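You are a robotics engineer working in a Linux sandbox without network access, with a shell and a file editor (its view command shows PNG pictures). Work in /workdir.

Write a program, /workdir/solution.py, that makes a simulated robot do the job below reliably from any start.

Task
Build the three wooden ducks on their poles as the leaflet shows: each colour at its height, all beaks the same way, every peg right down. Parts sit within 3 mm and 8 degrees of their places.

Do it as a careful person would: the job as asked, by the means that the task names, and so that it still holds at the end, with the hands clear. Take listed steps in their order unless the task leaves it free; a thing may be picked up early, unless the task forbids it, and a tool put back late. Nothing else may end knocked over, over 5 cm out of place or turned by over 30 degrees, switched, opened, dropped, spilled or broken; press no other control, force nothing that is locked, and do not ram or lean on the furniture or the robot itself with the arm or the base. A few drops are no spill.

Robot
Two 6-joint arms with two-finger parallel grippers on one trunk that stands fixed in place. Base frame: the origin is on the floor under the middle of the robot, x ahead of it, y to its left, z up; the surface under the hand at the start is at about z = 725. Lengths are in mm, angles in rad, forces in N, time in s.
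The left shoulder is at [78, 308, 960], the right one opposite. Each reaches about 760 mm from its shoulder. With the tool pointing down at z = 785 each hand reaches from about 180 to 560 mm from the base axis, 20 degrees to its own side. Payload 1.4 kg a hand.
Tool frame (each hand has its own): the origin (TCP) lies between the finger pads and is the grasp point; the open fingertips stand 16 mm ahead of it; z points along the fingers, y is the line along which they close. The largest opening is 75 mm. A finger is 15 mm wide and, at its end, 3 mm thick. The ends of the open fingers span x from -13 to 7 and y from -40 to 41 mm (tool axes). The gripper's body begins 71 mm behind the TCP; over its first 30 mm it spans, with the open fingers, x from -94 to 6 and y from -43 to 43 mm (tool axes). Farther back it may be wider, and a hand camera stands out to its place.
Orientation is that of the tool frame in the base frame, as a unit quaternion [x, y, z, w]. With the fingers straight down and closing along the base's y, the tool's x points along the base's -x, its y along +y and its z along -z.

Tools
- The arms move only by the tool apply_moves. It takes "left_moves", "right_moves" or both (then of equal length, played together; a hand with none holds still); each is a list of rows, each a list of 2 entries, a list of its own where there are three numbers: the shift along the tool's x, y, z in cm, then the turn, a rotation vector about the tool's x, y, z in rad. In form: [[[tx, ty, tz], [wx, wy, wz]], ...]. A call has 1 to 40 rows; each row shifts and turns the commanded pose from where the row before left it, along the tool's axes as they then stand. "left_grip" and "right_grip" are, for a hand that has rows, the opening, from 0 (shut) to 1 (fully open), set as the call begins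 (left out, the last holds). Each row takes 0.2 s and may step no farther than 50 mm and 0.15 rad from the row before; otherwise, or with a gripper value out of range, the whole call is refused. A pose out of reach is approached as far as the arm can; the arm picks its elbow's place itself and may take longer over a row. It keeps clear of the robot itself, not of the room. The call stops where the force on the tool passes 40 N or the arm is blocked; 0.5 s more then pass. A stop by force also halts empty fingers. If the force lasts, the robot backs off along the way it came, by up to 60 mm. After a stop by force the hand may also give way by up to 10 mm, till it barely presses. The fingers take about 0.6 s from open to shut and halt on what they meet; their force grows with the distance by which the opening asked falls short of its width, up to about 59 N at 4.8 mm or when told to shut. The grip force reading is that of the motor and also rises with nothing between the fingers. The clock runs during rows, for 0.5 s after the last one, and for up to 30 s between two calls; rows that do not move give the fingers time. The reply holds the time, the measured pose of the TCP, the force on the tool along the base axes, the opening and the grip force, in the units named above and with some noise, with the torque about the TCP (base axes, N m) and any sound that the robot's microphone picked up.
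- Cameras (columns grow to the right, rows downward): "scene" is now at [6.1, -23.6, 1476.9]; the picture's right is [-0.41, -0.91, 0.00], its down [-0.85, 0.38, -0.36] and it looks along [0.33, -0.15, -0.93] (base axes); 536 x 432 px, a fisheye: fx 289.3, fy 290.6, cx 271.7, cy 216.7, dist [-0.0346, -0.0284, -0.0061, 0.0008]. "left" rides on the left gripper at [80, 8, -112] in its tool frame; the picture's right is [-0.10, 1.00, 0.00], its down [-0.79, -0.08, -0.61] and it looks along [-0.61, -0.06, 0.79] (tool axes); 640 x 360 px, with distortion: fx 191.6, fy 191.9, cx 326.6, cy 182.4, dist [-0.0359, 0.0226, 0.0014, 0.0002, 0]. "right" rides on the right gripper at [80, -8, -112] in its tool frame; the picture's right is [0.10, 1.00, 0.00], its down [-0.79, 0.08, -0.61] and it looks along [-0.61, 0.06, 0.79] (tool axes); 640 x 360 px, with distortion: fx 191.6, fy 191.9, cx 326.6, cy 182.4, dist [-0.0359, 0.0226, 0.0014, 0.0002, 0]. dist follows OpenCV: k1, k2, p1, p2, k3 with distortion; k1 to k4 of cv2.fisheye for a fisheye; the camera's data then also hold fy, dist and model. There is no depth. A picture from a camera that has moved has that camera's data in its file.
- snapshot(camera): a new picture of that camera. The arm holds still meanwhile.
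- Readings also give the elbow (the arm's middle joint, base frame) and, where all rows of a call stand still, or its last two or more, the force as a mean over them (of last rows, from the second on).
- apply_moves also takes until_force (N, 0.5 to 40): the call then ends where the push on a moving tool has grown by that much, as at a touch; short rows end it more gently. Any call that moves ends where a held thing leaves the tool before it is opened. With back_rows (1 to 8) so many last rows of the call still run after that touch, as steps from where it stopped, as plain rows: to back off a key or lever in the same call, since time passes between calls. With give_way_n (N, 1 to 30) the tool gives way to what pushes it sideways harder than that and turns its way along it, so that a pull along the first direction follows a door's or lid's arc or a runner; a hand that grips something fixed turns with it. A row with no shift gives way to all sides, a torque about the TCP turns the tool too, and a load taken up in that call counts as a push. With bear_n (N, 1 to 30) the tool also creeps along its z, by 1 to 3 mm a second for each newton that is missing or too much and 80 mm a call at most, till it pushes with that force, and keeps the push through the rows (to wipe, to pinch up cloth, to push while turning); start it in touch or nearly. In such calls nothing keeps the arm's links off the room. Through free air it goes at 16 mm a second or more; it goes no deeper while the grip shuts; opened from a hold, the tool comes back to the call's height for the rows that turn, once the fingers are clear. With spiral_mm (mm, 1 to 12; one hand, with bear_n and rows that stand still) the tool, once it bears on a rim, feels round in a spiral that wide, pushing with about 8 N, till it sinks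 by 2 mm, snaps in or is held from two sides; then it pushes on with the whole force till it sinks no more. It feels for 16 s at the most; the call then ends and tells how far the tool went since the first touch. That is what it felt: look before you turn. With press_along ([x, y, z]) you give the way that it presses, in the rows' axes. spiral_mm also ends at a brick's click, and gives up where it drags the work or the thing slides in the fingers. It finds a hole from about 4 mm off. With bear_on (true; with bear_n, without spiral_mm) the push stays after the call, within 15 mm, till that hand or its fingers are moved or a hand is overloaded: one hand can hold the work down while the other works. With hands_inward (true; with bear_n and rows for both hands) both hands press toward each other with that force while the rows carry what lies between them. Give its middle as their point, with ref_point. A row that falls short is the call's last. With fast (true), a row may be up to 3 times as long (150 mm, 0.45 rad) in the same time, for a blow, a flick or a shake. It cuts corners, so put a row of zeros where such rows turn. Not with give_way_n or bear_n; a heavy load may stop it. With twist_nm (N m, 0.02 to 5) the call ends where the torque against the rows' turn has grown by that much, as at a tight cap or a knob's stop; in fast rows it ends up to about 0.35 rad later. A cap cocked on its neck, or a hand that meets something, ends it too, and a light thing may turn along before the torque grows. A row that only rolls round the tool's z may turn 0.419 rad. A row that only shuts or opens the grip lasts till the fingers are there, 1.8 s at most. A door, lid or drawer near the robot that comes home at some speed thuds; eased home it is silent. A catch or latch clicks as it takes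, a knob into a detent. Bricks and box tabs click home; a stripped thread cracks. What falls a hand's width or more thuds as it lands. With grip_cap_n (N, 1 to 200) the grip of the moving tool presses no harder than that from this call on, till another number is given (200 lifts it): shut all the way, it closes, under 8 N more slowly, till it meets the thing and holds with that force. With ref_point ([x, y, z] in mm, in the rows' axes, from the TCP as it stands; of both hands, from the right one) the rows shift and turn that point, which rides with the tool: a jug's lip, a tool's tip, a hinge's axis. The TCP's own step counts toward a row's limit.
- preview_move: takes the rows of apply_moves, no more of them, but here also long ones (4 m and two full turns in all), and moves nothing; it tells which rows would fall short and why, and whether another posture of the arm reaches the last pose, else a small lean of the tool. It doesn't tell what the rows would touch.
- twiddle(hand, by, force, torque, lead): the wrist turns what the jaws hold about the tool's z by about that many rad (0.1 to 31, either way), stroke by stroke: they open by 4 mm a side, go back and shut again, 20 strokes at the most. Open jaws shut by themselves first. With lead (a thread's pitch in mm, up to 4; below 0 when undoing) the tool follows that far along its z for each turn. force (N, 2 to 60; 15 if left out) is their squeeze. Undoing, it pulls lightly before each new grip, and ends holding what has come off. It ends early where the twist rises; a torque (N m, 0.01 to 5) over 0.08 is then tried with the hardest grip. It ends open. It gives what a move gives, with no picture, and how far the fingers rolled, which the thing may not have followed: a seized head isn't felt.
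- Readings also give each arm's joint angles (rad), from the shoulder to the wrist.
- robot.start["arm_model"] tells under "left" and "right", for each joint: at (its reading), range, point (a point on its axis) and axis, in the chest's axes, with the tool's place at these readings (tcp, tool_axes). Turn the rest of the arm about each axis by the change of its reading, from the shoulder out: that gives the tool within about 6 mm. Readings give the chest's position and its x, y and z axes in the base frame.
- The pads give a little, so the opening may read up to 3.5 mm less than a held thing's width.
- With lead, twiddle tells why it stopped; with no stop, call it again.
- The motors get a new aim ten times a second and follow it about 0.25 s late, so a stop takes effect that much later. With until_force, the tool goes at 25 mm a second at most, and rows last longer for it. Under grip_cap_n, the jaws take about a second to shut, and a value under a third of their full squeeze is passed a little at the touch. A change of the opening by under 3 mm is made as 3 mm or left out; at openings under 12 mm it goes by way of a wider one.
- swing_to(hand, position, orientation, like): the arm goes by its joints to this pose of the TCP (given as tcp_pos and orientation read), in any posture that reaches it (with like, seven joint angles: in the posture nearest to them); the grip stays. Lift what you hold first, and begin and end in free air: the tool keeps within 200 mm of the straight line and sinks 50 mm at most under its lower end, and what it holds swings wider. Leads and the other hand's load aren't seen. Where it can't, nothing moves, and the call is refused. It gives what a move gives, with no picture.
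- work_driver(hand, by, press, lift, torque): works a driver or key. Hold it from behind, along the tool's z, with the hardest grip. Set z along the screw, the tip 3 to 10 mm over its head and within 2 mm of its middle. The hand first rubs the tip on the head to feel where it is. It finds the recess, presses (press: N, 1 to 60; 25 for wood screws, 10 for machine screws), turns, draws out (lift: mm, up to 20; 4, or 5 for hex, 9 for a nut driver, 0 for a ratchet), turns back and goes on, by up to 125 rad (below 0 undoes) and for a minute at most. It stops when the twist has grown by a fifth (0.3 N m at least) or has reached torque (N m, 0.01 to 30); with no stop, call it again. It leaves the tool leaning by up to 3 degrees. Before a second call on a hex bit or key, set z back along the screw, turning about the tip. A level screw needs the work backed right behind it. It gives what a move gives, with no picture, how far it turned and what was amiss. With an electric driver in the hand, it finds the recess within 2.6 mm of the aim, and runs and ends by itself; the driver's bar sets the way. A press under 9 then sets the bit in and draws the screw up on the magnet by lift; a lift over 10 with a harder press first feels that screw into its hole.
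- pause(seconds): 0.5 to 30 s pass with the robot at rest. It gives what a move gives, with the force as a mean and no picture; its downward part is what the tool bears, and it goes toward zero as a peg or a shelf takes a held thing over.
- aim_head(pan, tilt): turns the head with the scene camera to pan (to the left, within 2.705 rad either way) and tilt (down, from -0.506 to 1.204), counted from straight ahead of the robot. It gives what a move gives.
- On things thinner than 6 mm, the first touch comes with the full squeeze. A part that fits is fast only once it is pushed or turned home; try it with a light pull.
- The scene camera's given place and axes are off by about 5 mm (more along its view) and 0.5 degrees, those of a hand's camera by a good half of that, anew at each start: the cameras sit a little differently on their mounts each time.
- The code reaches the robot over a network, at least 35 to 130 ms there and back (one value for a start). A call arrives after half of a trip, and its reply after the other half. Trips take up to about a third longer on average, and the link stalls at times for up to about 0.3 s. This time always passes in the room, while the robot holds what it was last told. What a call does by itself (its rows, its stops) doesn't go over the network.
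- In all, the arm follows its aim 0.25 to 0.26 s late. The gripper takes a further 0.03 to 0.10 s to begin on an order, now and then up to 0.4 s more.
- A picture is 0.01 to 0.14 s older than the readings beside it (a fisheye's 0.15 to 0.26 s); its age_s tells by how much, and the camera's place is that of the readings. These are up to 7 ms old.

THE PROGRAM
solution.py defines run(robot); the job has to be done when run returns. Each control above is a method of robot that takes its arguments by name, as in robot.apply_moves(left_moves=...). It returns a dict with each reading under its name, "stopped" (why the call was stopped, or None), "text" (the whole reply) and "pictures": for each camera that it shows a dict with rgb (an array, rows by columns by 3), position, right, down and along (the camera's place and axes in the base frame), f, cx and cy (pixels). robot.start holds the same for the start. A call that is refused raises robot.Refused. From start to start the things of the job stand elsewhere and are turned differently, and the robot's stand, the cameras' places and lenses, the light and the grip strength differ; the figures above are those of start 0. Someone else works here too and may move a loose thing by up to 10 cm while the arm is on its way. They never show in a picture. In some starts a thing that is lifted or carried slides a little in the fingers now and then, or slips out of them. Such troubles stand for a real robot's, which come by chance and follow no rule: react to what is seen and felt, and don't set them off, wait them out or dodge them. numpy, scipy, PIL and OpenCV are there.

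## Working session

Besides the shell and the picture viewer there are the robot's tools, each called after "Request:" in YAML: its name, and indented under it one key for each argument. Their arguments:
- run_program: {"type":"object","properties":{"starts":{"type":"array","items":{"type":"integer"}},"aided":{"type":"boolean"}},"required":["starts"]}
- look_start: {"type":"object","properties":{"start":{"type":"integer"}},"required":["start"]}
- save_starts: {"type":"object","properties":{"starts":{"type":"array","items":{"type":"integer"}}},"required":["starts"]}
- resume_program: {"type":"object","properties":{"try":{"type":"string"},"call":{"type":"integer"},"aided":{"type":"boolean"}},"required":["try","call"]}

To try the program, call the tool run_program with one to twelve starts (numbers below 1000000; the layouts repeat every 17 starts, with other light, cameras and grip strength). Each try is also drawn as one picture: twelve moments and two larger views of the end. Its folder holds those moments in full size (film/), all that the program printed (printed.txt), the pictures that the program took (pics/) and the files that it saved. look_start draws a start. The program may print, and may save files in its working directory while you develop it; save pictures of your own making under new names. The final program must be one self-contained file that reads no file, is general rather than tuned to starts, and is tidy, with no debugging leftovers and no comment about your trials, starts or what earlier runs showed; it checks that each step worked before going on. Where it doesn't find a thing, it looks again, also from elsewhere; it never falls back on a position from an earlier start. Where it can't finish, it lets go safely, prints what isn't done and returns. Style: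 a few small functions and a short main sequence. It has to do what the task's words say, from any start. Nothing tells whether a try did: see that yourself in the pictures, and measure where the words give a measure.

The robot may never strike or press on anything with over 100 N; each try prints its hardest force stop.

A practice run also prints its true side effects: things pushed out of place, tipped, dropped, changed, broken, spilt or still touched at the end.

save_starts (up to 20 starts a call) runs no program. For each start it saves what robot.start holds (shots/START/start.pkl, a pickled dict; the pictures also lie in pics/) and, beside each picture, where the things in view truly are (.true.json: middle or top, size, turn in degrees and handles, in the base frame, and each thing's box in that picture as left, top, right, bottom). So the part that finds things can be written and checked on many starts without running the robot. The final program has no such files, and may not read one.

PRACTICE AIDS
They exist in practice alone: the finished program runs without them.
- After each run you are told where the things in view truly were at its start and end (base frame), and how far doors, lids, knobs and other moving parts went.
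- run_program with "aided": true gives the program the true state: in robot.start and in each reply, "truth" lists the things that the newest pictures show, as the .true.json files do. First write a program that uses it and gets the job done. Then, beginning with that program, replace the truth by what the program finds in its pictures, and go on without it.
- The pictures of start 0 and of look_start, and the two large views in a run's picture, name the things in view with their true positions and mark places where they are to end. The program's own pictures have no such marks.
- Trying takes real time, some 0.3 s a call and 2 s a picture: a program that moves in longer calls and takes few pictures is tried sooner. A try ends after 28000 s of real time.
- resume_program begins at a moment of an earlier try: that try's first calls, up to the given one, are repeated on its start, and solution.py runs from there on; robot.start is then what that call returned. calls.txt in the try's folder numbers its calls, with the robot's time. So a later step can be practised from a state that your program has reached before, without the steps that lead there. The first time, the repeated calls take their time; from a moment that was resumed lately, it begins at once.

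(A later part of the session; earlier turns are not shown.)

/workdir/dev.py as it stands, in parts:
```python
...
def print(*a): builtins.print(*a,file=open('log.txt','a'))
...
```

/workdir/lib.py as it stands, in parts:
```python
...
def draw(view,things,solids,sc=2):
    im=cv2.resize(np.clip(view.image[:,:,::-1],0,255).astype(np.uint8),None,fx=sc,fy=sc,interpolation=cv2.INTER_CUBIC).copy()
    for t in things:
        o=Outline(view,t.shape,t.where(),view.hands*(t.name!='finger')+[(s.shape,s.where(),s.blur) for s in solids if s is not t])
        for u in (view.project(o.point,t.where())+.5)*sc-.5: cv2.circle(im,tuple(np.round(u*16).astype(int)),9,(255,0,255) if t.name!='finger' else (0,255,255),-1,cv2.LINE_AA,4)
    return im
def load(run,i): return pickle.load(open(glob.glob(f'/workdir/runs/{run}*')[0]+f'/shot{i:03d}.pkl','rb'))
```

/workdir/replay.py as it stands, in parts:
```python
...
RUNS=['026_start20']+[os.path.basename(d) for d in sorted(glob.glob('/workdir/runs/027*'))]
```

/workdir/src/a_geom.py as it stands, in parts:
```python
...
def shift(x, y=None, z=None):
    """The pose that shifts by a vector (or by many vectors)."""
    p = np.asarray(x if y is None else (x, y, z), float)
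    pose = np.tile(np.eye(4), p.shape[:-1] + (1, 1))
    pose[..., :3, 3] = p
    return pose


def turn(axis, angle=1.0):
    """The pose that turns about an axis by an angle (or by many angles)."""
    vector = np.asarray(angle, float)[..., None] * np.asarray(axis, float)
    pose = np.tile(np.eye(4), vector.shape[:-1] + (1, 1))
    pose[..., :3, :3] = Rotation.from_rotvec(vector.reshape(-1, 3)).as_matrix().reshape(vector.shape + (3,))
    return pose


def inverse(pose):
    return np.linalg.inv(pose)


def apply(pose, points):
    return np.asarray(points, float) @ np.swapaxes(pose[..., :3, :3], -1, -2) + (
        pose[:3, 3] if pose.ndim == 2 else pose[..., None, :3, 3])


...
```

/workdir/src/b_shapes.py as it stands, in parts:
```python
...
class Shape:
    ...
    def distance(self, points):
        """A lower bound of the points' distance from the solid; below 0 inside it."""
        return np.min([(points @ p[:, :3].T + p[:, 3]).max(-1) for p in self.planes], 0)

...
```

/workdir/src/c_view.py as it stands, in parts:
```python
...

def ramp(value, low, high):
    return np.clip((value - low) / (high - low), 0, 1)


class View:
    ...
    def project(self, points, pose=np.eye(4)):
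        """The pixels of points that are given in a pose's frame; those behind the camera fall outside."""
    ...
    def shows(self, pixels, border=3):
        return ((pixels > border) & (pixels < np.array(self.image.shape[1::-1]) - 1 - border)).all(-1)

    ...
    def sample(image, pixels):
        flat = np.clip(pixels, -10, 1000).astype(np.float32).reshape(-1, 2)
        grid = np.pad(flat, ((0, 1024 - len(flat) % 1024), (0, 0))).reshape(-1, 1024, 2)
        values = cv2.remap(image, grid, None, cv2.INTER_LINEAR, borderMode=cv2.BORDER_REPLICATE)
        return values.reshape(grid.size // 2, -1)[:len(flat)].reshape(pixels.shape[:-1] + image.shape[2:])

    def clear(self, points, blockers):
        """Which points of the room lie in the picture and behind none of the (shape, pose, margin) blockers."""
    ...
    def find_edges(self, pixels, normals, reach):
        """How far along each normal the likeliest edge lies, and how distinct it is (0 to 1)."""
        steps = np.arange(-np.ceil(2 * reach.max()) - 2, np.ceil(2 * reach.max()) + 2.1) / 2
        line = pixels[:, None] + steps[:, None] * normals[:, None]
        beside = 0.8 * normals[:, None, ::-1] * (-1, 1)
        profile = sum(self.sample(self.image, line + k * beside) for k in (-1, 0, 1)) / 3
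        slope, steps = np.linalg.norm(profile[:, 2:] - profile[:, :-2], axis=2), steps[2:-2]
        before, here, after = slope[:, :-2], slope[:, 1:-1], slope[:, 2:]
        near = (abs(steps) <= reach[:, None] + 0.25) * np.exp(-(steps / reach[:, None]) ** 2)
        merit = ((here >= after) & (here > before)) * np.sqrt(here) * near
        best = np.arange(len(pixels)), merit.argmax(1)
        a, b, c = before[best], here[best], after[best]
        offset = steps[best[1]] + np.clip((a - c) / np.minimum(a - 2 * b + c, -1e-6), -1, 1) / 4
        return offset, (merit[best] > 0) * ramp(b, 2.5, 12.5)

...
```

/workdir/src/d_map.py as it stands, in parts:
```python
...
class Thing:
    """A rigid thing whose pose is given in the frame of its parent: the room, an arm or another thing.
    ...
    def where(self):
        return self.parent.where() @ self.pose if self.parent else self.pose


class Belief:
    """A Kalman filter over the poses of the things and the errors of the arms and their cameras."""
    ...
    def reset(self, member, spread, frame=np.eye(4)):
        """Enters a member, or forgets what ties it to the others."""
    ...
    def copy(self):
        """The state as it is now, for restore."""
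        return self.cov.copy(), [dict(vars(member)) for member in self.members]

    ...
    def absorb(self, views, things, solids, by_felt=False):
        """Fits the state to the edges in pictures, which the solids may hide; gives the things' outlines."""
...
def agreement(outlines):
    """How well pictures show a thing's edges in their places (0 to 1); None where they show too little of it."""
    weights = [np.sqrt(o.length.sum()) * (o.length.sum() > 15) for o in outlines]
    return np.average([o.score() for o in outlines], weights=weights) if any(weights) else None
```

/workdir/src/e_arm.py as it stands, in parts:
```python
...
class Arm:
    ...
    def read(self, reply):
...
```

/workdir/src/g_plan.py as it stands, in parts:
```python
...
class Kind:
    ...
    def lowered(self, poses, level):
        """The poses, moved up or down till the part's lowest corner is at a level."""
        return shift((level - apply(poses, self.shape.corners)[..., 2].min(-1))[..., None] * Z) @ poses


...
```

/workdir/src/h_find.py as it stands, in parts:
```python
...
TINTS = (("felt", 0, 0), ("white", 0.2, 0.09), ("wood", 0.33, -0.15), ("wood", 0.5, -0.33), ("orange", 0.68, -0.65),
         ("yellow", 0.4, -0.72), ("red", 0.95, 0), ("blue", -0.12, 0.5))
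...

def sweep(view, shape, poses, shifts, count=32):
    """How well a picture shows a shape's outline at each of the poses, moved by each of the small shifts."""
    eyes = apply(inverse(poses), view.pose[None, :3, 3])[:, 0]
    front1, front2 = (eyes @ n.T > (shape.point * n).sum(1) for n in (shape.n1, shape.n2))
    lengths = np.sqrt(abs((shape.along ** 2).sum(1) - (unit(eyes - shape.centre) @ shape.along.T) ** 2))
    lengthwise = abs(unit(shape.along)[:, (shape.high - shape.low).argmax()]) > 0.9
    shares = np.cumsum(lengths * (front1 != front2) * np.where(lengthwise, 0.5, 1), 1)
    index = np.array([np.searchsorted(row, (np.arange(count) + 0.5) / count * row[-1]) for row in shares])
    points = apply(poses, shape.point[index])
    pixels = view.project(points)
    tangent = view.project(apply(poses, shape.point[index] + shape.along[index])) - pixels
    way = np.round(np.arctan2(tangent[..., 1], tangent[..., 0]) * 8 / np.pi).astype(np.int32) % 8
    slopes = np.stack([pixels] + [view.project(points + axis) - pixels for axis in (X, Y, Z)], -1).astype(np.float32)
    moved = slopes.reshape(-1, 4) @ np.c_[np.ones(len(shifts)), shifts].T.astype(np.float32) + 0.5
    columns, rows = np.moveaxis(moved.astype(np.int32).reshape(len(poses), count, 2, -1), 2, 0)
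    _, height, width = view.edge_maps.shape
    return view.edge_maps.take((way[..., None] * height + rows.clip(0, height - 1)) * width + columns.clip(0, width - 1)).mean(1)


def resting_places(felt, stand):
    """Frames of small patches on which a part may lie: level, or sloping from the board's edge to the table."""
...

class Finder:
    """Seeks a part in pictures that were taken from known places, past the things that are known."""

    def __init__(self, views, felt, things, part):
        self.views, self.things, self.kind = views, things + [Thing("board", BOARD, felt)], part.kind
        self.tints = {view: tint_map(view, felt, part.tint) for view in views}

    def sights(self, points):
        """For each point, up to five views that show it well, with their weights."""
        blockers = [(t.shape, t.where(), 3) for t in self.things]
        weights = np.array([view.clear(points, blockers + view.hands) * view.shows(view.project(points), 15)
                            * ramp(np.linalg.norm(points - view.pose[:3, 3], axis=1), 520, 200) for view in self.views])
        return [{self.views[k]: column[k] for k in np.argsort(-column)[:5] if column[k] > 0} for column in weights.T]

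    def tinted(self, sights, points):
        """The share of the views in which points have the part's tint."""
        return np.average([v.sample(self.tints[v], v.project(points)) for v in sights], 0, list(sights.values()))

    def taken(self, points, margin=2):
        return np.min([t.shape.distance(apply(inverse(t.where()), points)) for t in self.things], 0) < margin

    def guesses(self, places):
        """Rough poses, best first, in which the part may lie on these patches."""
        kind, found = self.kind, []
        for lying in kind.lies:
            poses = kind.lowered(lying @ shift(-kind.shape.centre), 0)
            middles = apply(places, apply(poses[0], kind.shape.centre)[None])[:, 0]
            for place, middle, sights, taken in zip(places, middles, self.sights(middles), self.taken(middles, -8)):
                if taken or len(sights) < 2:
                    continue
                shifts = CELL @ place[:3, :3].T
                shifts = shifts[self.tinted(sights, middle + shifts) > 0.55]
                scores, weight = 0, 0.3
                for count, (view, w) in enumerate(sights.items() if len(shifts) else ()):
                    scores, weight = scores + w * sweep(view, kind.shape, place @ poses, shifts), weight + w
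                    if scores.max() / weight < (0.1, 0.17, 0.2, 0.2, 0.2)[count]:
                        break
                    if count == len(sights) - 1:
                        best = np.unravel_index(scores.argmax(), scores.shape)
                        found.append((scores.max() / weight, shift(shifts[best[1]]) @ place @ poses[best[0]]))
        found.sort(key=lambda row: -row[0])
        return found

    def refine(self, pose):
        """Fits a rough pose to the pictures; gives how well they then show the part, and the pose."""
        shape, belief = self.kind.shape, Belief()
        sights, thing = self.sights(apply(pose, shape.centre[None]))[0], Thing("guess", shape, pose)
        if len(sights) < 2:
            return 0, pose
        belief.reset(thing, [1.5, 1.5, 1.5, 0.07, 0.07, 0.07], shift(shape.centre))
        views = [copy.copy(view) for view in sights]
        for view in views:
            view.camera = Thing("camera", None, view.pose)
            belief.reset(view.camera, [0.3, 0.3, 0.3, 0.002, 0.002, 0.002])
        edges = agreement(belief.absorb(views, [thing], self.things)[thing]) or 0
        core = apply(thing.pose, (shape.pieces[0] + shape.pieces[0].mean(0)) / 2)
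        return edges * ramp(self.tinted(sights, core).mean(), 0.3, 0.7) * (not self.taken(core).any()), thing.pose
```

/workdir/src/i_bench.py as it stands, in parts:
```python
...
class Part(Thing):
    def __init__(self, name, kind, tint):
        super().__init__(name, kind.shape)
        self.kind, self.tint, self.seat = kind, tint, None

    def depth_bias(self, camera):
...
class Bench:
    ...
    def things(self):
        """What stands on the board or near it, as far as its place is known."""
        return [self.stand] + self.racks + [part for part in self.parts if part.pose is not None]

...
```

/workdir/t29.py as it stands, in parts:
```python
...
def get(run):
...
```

View /workdir/v/a.png

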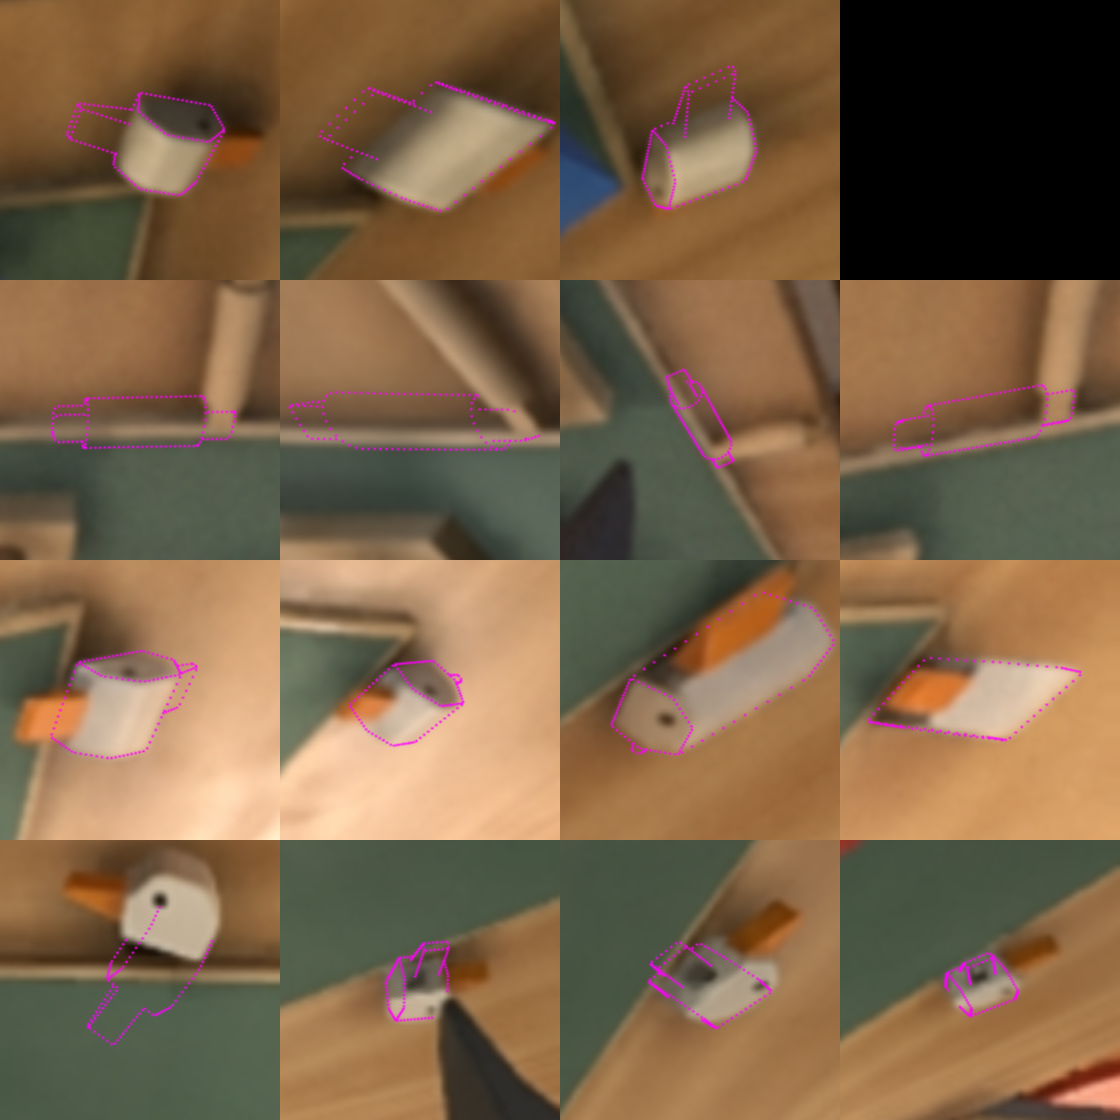

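```bash
cd /workdir; cat > t30.py <<'E'
from t29 import *
ims=[]
for run in ('027_start24','027_start23'):
    views,d=get(run);felt=d['felt'];things=[Thing('stand',STAND,d['stand'])]+[Thing('rack',RACK,felt@shift(p)) for p in RACKS_ON_BOARD]
    for t in d['truth']:
        if 'pole' in t['name']: things.append(Thing('p',KINDS[t['name']].shape,shift(t['centre'])@shift(-KINDS[t['name']].shape.centre)))
    K=KINDS['neck'];F=Finder(views,felt,things,Part('n',K,'wood'));places=resting_places(felt,d['stand'])
    for t in d['truth']:
        if 'neck' not in t['name']: continue
        p=shift(t['centre'])@turn(Z,np.radians(t['yaw']))@(ON_LEFT if t['tilt']>45 else UPRIGHT)@shift(-K.shape.centre)
        sc,q=F.refine(p);c=t['centre'];G=F.guesses(places[np.linalg.norm(places[:,:2,3]-c[:2],axis=1)<40]);S=F.sights(c[None])[0]
        print(run,apply(inverse(felt),c).round(),t['tilt'],'from truth %.2f'%sc,(apply(q,K.shape.centre)-c).round(1),np.round(list(S.values()),2),[('%.2f'%g,round(np.linalg.norm(apply(p,K.shape.centre)-c))) for g,p in G[:4]])
        if t['centre'][2]<758 and sc<.7:
            row=[cv2.getRectSubPix(draw(v,[Thing('n',K.shape,q)],things,3),(250,220),tuple(map(float,v.project(c)*3))) for v in S];ims.append(np.hstack(row+[0*row[0]]*(5-len(row))))
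cv2.imwrite('v/a.png',np.vstack(ims))
E
python3 t30.py
```

```text
027_start24 [-173. -153.   -2.] 90 from truth 0.48 [ 0.2 -0.3 -0.2] [0.76 0.71 0.53] [('0.25', 2), ('0.23', 5), ('0.23', 33), ('0.22', 32)]
027_start24 [   4. -249.   28.] 0 from truth 0.66 [-0.4 -0.4 -0.1] [0.73 0.56 0.54 0.54 0.46] [('0.37', 0), ('0.31', 2)]
027_start24 [  -4. -417.   19.] 0 from truth 0.57 [-0.1 -0.  -0.2] [0.81 0.68 0.33 0.3  0.27] []
027_start23 [-103. -109.   28.] 0 from truth 0.80 [ 0.  -0.1  0. ] [0.98 0.81 0.75 0.59 0.37] [('0.46', 1), ('0.32', 3)]
027_start23 [-173. -262.   -2.] 90 from truth 0.50 [ 0.5  0.1 -0.2] [0.73 0.68 0.54 0.49 0.47] [('0.25', 33), ('0.25', 4), ('0.25', 2), ('0.24', 3)]
027_start23 [ -21. -408.   28.] 0 from truth 0.64 [-0.3  0.1 -0.1] [0.93 0.79 0.59 0.42 0.18] [('0.34', 1), ('0.24', 4)]
```

View /workdir/v/a.png

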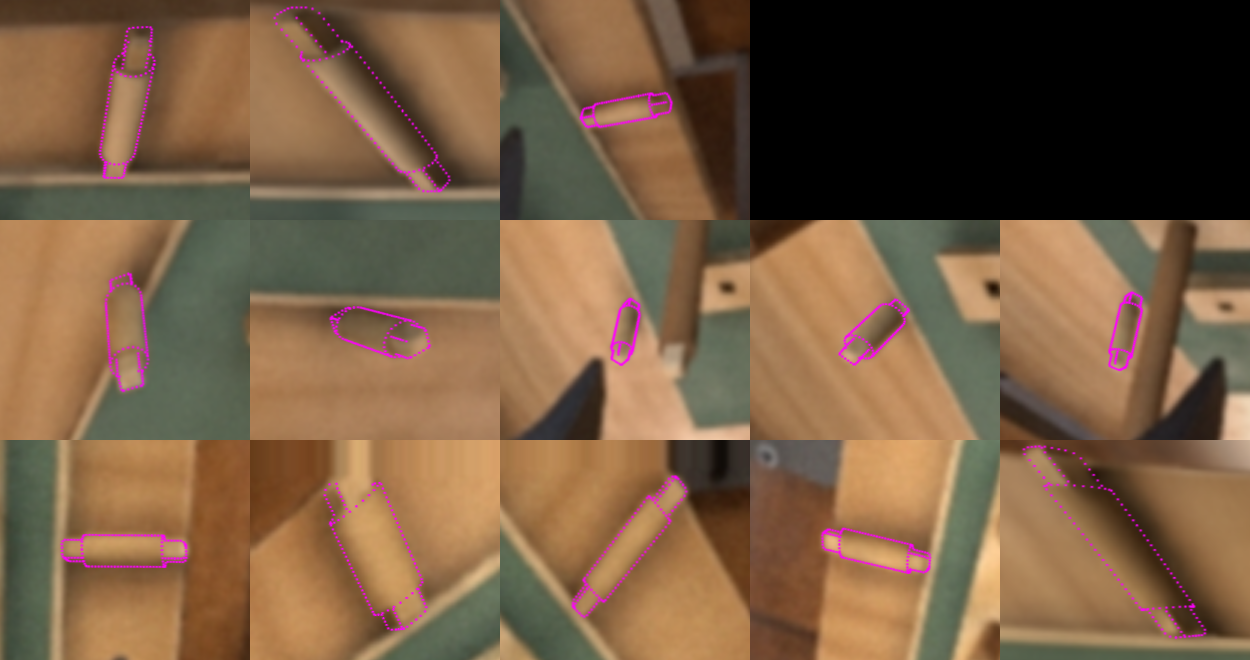

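```bash
cd /workdir; python3 - <<'E'
s=open('src/h_find.py').read()
a=s.index("TINTS = ");b=s.index("def sweep(")
s=s[:a]+'''TINTS = (("felt", 0, 0), ("white", 0.2, 0.09), ("wood", 0.2, -0.17), ("wood", 0.35, -0.15), ("wood", 0.48, -0.3),
         ("orange", 0.64, -0.58), ("yellow", 0.4, -0.72), ("red", 0.95, 0), ("blue", -0.12, 0.5))
CELL = box(np.arange(-8.75, 10, 2.5), np.arange(-8.75, 10, 2.5), [0])


def tint_maps(view, felt, tints):
    """Where a picture has each of these tints, judged by red and blue over green as against the felt's."""
    pixels = view.project(box(range(-130, 131, 10), range(-390, 391, 10), [0]), felt)
    colours = view.sample(view.image, pixels[view.shows(pixels) & (view.sample(view.green, pixels) > 0)])
    logs = np.log(view.image + 3) - np.log((np.median(colours, 0) if len(colours) else (92, 107, 86)) + np.array(3))
    nearest = cdist((logs[..., ::2] - logs[..., 1:2]).reshape(-1, 2), [row[1:] for row in TINTS]).argmin(1)
    return [np.array([row[0] == tint for row in TINTS], np.float32)[nearest].reshape(logs.shape[:2]) for tint in tints]


'''+s[b:]
a=s.index("class Finder")
s=s[:a]+'''class Finder:
    """Seeks a part in pictures that were taken from known places, past the things that are known."""

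    def __init__(self, views, felt, things, part):
        self.views, self.things, self.kind = views, things + [Thing("board", BOARD, felt)], part.kind
        self.tints = {view: tint_maps(view, felt, part.tints) for view in views}
        self.core, self.tip = ((piece + piece.mean(0)) / 2 for piece in (part.shape.pieces[0], part.shape.pieces[-1]))

    def sights(self, points):
        """For each point, up to five views that show it well, with their weights."""
        blockers = [(t.shape, t.where(), 3) for t in self.things]
        weights = np.array([view.clear(points, blockers + view.hands) * view.shows(view.project(points), 15)
                            * ramp(np.linalg.norm(points - view.pose[:3, 3], axis=1), 520, 200) for view in self.views])
        return [{self.views[k]: column[k] for k in np.argsort(-column)[:5] if column[k] > 0} for column in weights.T]

    def tinted(self, sights, points, which=0):
        """The share of the views in which points have the part's main tint, or that of its tip."""
        return np.average([v.sample(self.tints[v][which], v.project(points)) for v in sights], 0, list(sights.values()))

    def taken(self, points, margin=2):
        return np.min([t.shape.distance(apply(inverse(t.where()), points)) for t in self.things], 0) < margin

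    def best_on(self, poses, shifts, sights):
        """The score of the best of these poses with one of these shifts, and that pose."""
        scores, weight = 0, 0.3
        for (view, share), least in zip(sights.items(), (0.05, 0.14, 0.17, 0.17, 0.17)):
            scores, weight = scores + share * sweep(view, self.kind.shape, poses, shifts), weight + share
            if scores.max() / weight < least:
                return 0, None
        scores *= ramp(self.tinted(sights, apply(poses, self.tip.mean(0)[None]) + shifts, 1), -0.5, 0.5) / weight
        best = np.unravel_index(scores.argmax(), scores.shape)
        return scores.max(), shift(shifts[best[1]]) @ poses[best[0]]

    def guesses(self, places):
        """Rough poses, best first, in which the part may lie on these patches; no more than three at a spot."""
        kind, found, middles = self.kind, [], []
        for lying in kind.lies:
            poses = kind.lowered(lying @ shift(-kind.shape.centre), 0)
            spots = apply(places, apply(poses[0], kind.shape.centre)[None])[:, 0]
            for place, spot, sights, taken in zip(places, spots, self.sights(spots), self.taken(spots, -8)):
                shifts = CELL @ place[:3, :3].T
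                if len(sights) > 1 and not taken and (tinted := self.tinted(sights, spot + shifts) > 0.5).any():
                    found.append(self.best_on(place @ poses, shifts[tinted], sights))
        for score, pose in sorted(found, key=lambda row: -row[0]):
            if score and sum(np.linalg.norm(apply(pose, kind.shape.centre) - m) < 25 for m in middles) < 3:
                middles.append(apply(pose, kind.shape.centre))
                yield pose

    def refine(self, pose):
        """Fits a rough pose to the pictures; gives how well they then show the part, and the pose."""
        shape, belief = self.kind.shape, Belief()
        sights, thing = self.sights(apply(pose, shape.centre[None]))[0], Thing("guess", shape, pose)
        if len(sights) < 2:
            return 0, pose
        belief.reset(thing, [1.5, 1.5, 1.5, 0.07, 0.07, 0.07], shift(shape.centre))
        views = [copy.copy(view) for view in sights]
        for view in views:
            view.camera = Thing("camera", None, view.pose)
            belief.reset(view.camera, [0.3, 0.3, 0.3, 0.002, 0.002, 0.002])
        edges = agreement(belief.absorb(views, [thing], self.things)[thing]) or 0
        core, tip = (self.tinted(sights, apply(thing.pose, p), k).mean() for k, p in enumerate((self.core, self.tip)))
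        return edges * ramp(core, 0.3, 0.7) * ramp(tip, -0.3, 0.3), thing.pose

    def fits_in(self, pose):
        """Whether the part has room at a pose."""
        return not self.taken(apply(pose, np.vstack([self.core, self.tip])), 0.5).any()
'''
open('src/h_find.py','w').write(s)
s=open('src/i_bench.py').read()
s=s.replace("""    def __init__(self, name, kind, tint):
        super().__init__(name, kind.shape)
        self.kind, self.tint, self.seat = kind, tint, None
""","""    def __init__(self, name, kind, tint):
        super().__init__(name, kind.shape)
        self.kind, self.tints, self.seat = kind, (tint, "orange" if tint == "white" else tint), None
""")
open('src/i_bench.py','w').write(s)
s=open('src/c_view.py').read()
s=s.replace("ramp(b, 2.5, 12.5)","ramp(b, *EDGE)").replace("def ramp(","EDGE = [2.5, 12.5]\n\n\ndef ramp(",1)
open('src/c_view.py','w').write(s)
E
cat > t31.py <<'E'
from t29 import *
for run in [RUNS[int(k)] for k in sys.argv[1:]]:
    views,d=get(run);felt=d['felt'];things=[Thing('stand',STAND,d['stand'])]+[Thing('rack',RACK,felt@shift(p)) for p in RACKS_ON_BOARD]
    for t in d['truth']:
        if 'pole' in t['name']: things.append(Thing('p',KINDS[t['name']].shape,shift(t['centre'])@shift(-KINDS[t['name']].shape.centre)))
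    places=resting_places(felt,d['stand']);txt=run[-2:]
    for k,tint,N in(('head','white',15),('neck','wood',30)):
        K=KINDS[k];F=Finder(views,felt,things,Part('n',K,tint));f=f'v/g_{run}_{k}.pkl'
        if not os.path.exists(f): pickle.dump(list(itertools.islice(F.guesses(places),N)),open(f,'wb'))
        G=pickle.load(open(f,'rb'));T=[t for t in d['truth'] if k in t['name']]
        for e in ([2.5,12.5],[1.5,7]):
            EDGE[:]=e;best=[(0,-1)]*3;false=0
            for i,g in enumerate(G):
                sc,p=F.refine(g)
                if not F.fits_in(p): continue
                D=[np.linalg.norm(t['centre']-apply(p,K.shape.centre)) for t in T];j=np.argmin(D)
                if D[j]<4: best[j]=max(best[j],(sc,i))
                elif D[j]>22: false=max(false,sc)
                elif sc>best[j][0]-.05 and sc>.55: txt+=' near%.2f'%sc
            txt+='  %s %s|%.2f'%(k[0],' '.join('%.2f#%d'%b for b in sorted(best)[:2]),false)
    print(txt,flush=True)
E
export OMP_NUM_THREADS=1 OPENBLAS_NUM_THREADS=1; time (python3 t31.py 0 1 2 3 4 5 6 > v/o1.txt &  python3 t31.py 7 8 9 10 11 12 > v/o2.txt; wait); cat v/o1.txt v/o2.txt
```

```text
20  h 0.67#1 0.70#2|0.10  h 0.70#1 0.76#2|0.15  n 0.56#2 0.60#4|0.37  n 0.62#4 0.63#2|0.53
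17  h 0.64#5 0.86#3|0.20  h 0.67#5 0.87#3|0.25  n 0.71#2 0.78#1|0.44  n 0.72#2 0.81#4|0.58
18  h 0.72#2 0.82#3|0.07  h 0.80#2 0.84#0|0.10  n 0.72#3 0.77#1|0.35  n 0.77#3 0.80#1|0.54
19  h 0.77#0 0.78#3|0.13  h 0.82#0 0.82#3|0.15  n 0.57#2 0.65#1|0.31  n 0.66#2 0.73#1|0.44
21  h 0.77#3 0.78#4|0.15  h 0.80#3 0.82#4|0.22  n 0.69#4 0.73#1|0.37  n 0.79#4 0.81#1|0.51
23  h 0.52#6 0.55#1|0.03  h 0.54#6 0.55#1|0.05  n 0.49#9 0.64#1|0.41  n 0.56#9 0.69#1|0.50
24  h 0.79#2 0.82#0|0.16  h 0.84#0 0.86#1|0.19  n 0.00#-1 0.50#2|0.40  n 0.00#-1 0.55#2|0.48
26 near0.84  h 0.52#8 0.86#1|0.07 near0.86  h 0.56#8 0.87#1|0.09  n 0.69#2 0.73#1|0.40  n 0.74#2 0.76#1|0.53
27  h 0.65#2 0.79#7|0.14  h 0.67#2 0.83#7|0.21  n 0.61#2 0.74#1|0.42  n 0.68#2 0.77#1|0.59
28  h 0.73#7 0.80#3|0.08  h 0.79#7 0.81#3|0.12  n 0.64#5 0.73#1|0.37  n 0.71#5 0.83#3|0.53
29  h 0.83#2 0.85#1|0.06  h 0.87#2 0.88#1|0.10  n 0.77#0 0.77#2|0.37  n 0.79#2 0.79#0|0.51
31  h 0.82#3 0.86#5|0.05  h 0.85#3 0.86#5|0.15  n 0.69#1 0.77#3|0.45  n 0.72#1 0.78#3|0.56
32  h 0.81#4 0.87#2|0.09  h 0.88#7 0.89#2|0.10  n 0.63#2 0.70#1|0.38  n 0.71#2 0.75#1|0.52
real	3m15.043s
user	5m58.857s
sys	0m0.880s
```

```bash
cd /workdir; python3 - <<'E'
s=open('src/c_view.py').read()
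s=s.replace("ramp(b, *EDGE)","ramp(b, 2.5, 12.5)").replace("EDGE = [2.5, 12.5]\n\n\n","")
open('src/c_view.py','w').write(s)
E
cat > t32.py <<'E'
from t29 import *
ims=[]
for run,k,tint in (('027_start23','head','white'),('027_start26','head','white'),('027_start24','neck','wood')):
    views,d=get(run);felt=d['felt'];things=[Thing('stand',STAND,d['stand'])]+[Thing('rack',RACK,felt@shift(p)) for p in RACKS_ON_BOARD]
    K=KINDS[k];F=Finder(views,felt,things,Part('n',K,tint));T=[t for t in d['truth'] if k in t['name']]
    G=pickle.load(open(f'v/g_{run}_{k}.pkl','rb'))
    if k=='neck':
        c=[t['centre'] for t in T if t['centre'][2]<758 and t['tilt']<5][0];P=resting_places(felt,d['stand']);P=P[np.linalg.norm(P[:,:2,3]-c[:2],axis=1)<20];print(apply(inverse(felt),P[:,:3,3]).round().tolist())
        S=F.sights(c[None])[0];print([v.sample(F.tints[v][0],v.project(c[None])) for v in S],[sweep(v,K.shape,(shift(c)@shift(-K.shape.centre))[None],np.zeros((1,3))) for v in S]);continue
    R=sorted([F.refine(g) for g in G[:9]],key=lambda r:-r[0])
    for t in T:
        sc,p=[r for r in R if np.linalg.norm(t['centre']-apply(r[1],K.shape.centre))<22][0];c=apply(p,K.shape.centre);S=F.sights(c[None])[0];ch=[]
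        for v in S:
            px=v.project(box(range(-130,131,10),range(-390,391,10),[0]),felt);ref=np.median(v.sample(v.image,px[v.shows(px)&(v.sample(v.green,px)>0)]),0)
            l=np.log(v.sample(v.image,v.project(F.tip.mean(0)[None],p))[0]+3)-np.log(ref+3);ch.append((l[::2]-l[1]).round(2).tolist())
        print(run[-2:],'%.2f'%sc,(c-t['centre']).round(1),t['tilt'],ch)
        if np.linalg.norm(c-t['centre'])>4:
            row=[cv2.getRectSubPix(draw(v,[Thing('n',K.shape,p)],things,3),(250,220),tuple(map(float,v.project(c)*3))) for v in S];ims.append(np.hstack(row+[0*row[0]]*(5-len(row))))
cv2.imwrite('v/a.png',np.vstack(ims))
E
python3 t32.py
```

```text
23 0.55 [-0.1 -0.7  1.5] 0 [[0.5400000214576721, -0.20000000298023224], [0.5299999713897705, -0.28999999165534973], [0.5799999833106995, -0.33000001311302185], [0.41999998688697815, -0.12999999523162842], [0.20999999344348907, 0.09000000357627869]]
23 0.84 [1.6 0.7 1.3] 0 [[0.6800000071525574, -0.8399999737739563], [0.6899999976158142, -0.9200000166893005], [0.6899999976158142, -1.0199999809265137], [0.6700000166893005, -0.9100000262260437], [0.6299999952316284, -0.6600000262260437]]
23 0.52 [-0.6 -0.9  0.9] 23 [[0.23999999463558197, 0.10000000149011612], [0.3700000047683716, -0.019999999552965164], [0.36000001430511475, 0.019999999552965164]]
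26 0.91 [-0.5  1.   1.5] 0 [[0.7400000095367432, -0.8100000023841858], [0.550000011920929, -0.30000001192092896], [0.6800000071525574, -0.47999998927116394], [0.6200000047683716, -0.4099999964237213], [0.550000011920929, -0.3100000023841858]]
26 0.84 [ 1.4  3.9 -1.5] 24 [[0.6299999952316284, -0.3799999952316284], [0.6399999856948853, -0.4399999976158142], [0.7400000095367432, -0.8799999952316284], [0.7300000190734863, -0.7099999785423279]]
26 0.86 [ 1.4 -0.7  1.4] 0 [[0.7400000095367432, -0.9399999976158142], [0.75, -1.0199999809265137], [0.6399999856948853, -0.33000001311302185], [0.7200000286102295, -0.699999988079071], [0.699999988079071, -0.75]]
[[0.0, -400.0, 0.0], [-10.0, -430.0, -9.0], [10.0, -430.0, -9.0], [-5.0, -400.0, 2.0], [-5.0, -420.0, -2.0], [15.0, -420.0, -2.0], [-5.0, -401.0, 4.0], [-5.0, -419.0, -4.0], [15.0, -419.0, -4.0]]
[array([1.], dtype=float32), array([1.], dtype=float32), array([1.], dtype=float32), array([1.], dtype=float32), array([1.], dtype=float32)] [array([[0.31]], dtype=float32), array([[0.27]], dtype=float32), array([[0.45]], dtype=float32), array([[0.53]], dtype=float32), array([[0.37]], dtype=float32)]
```

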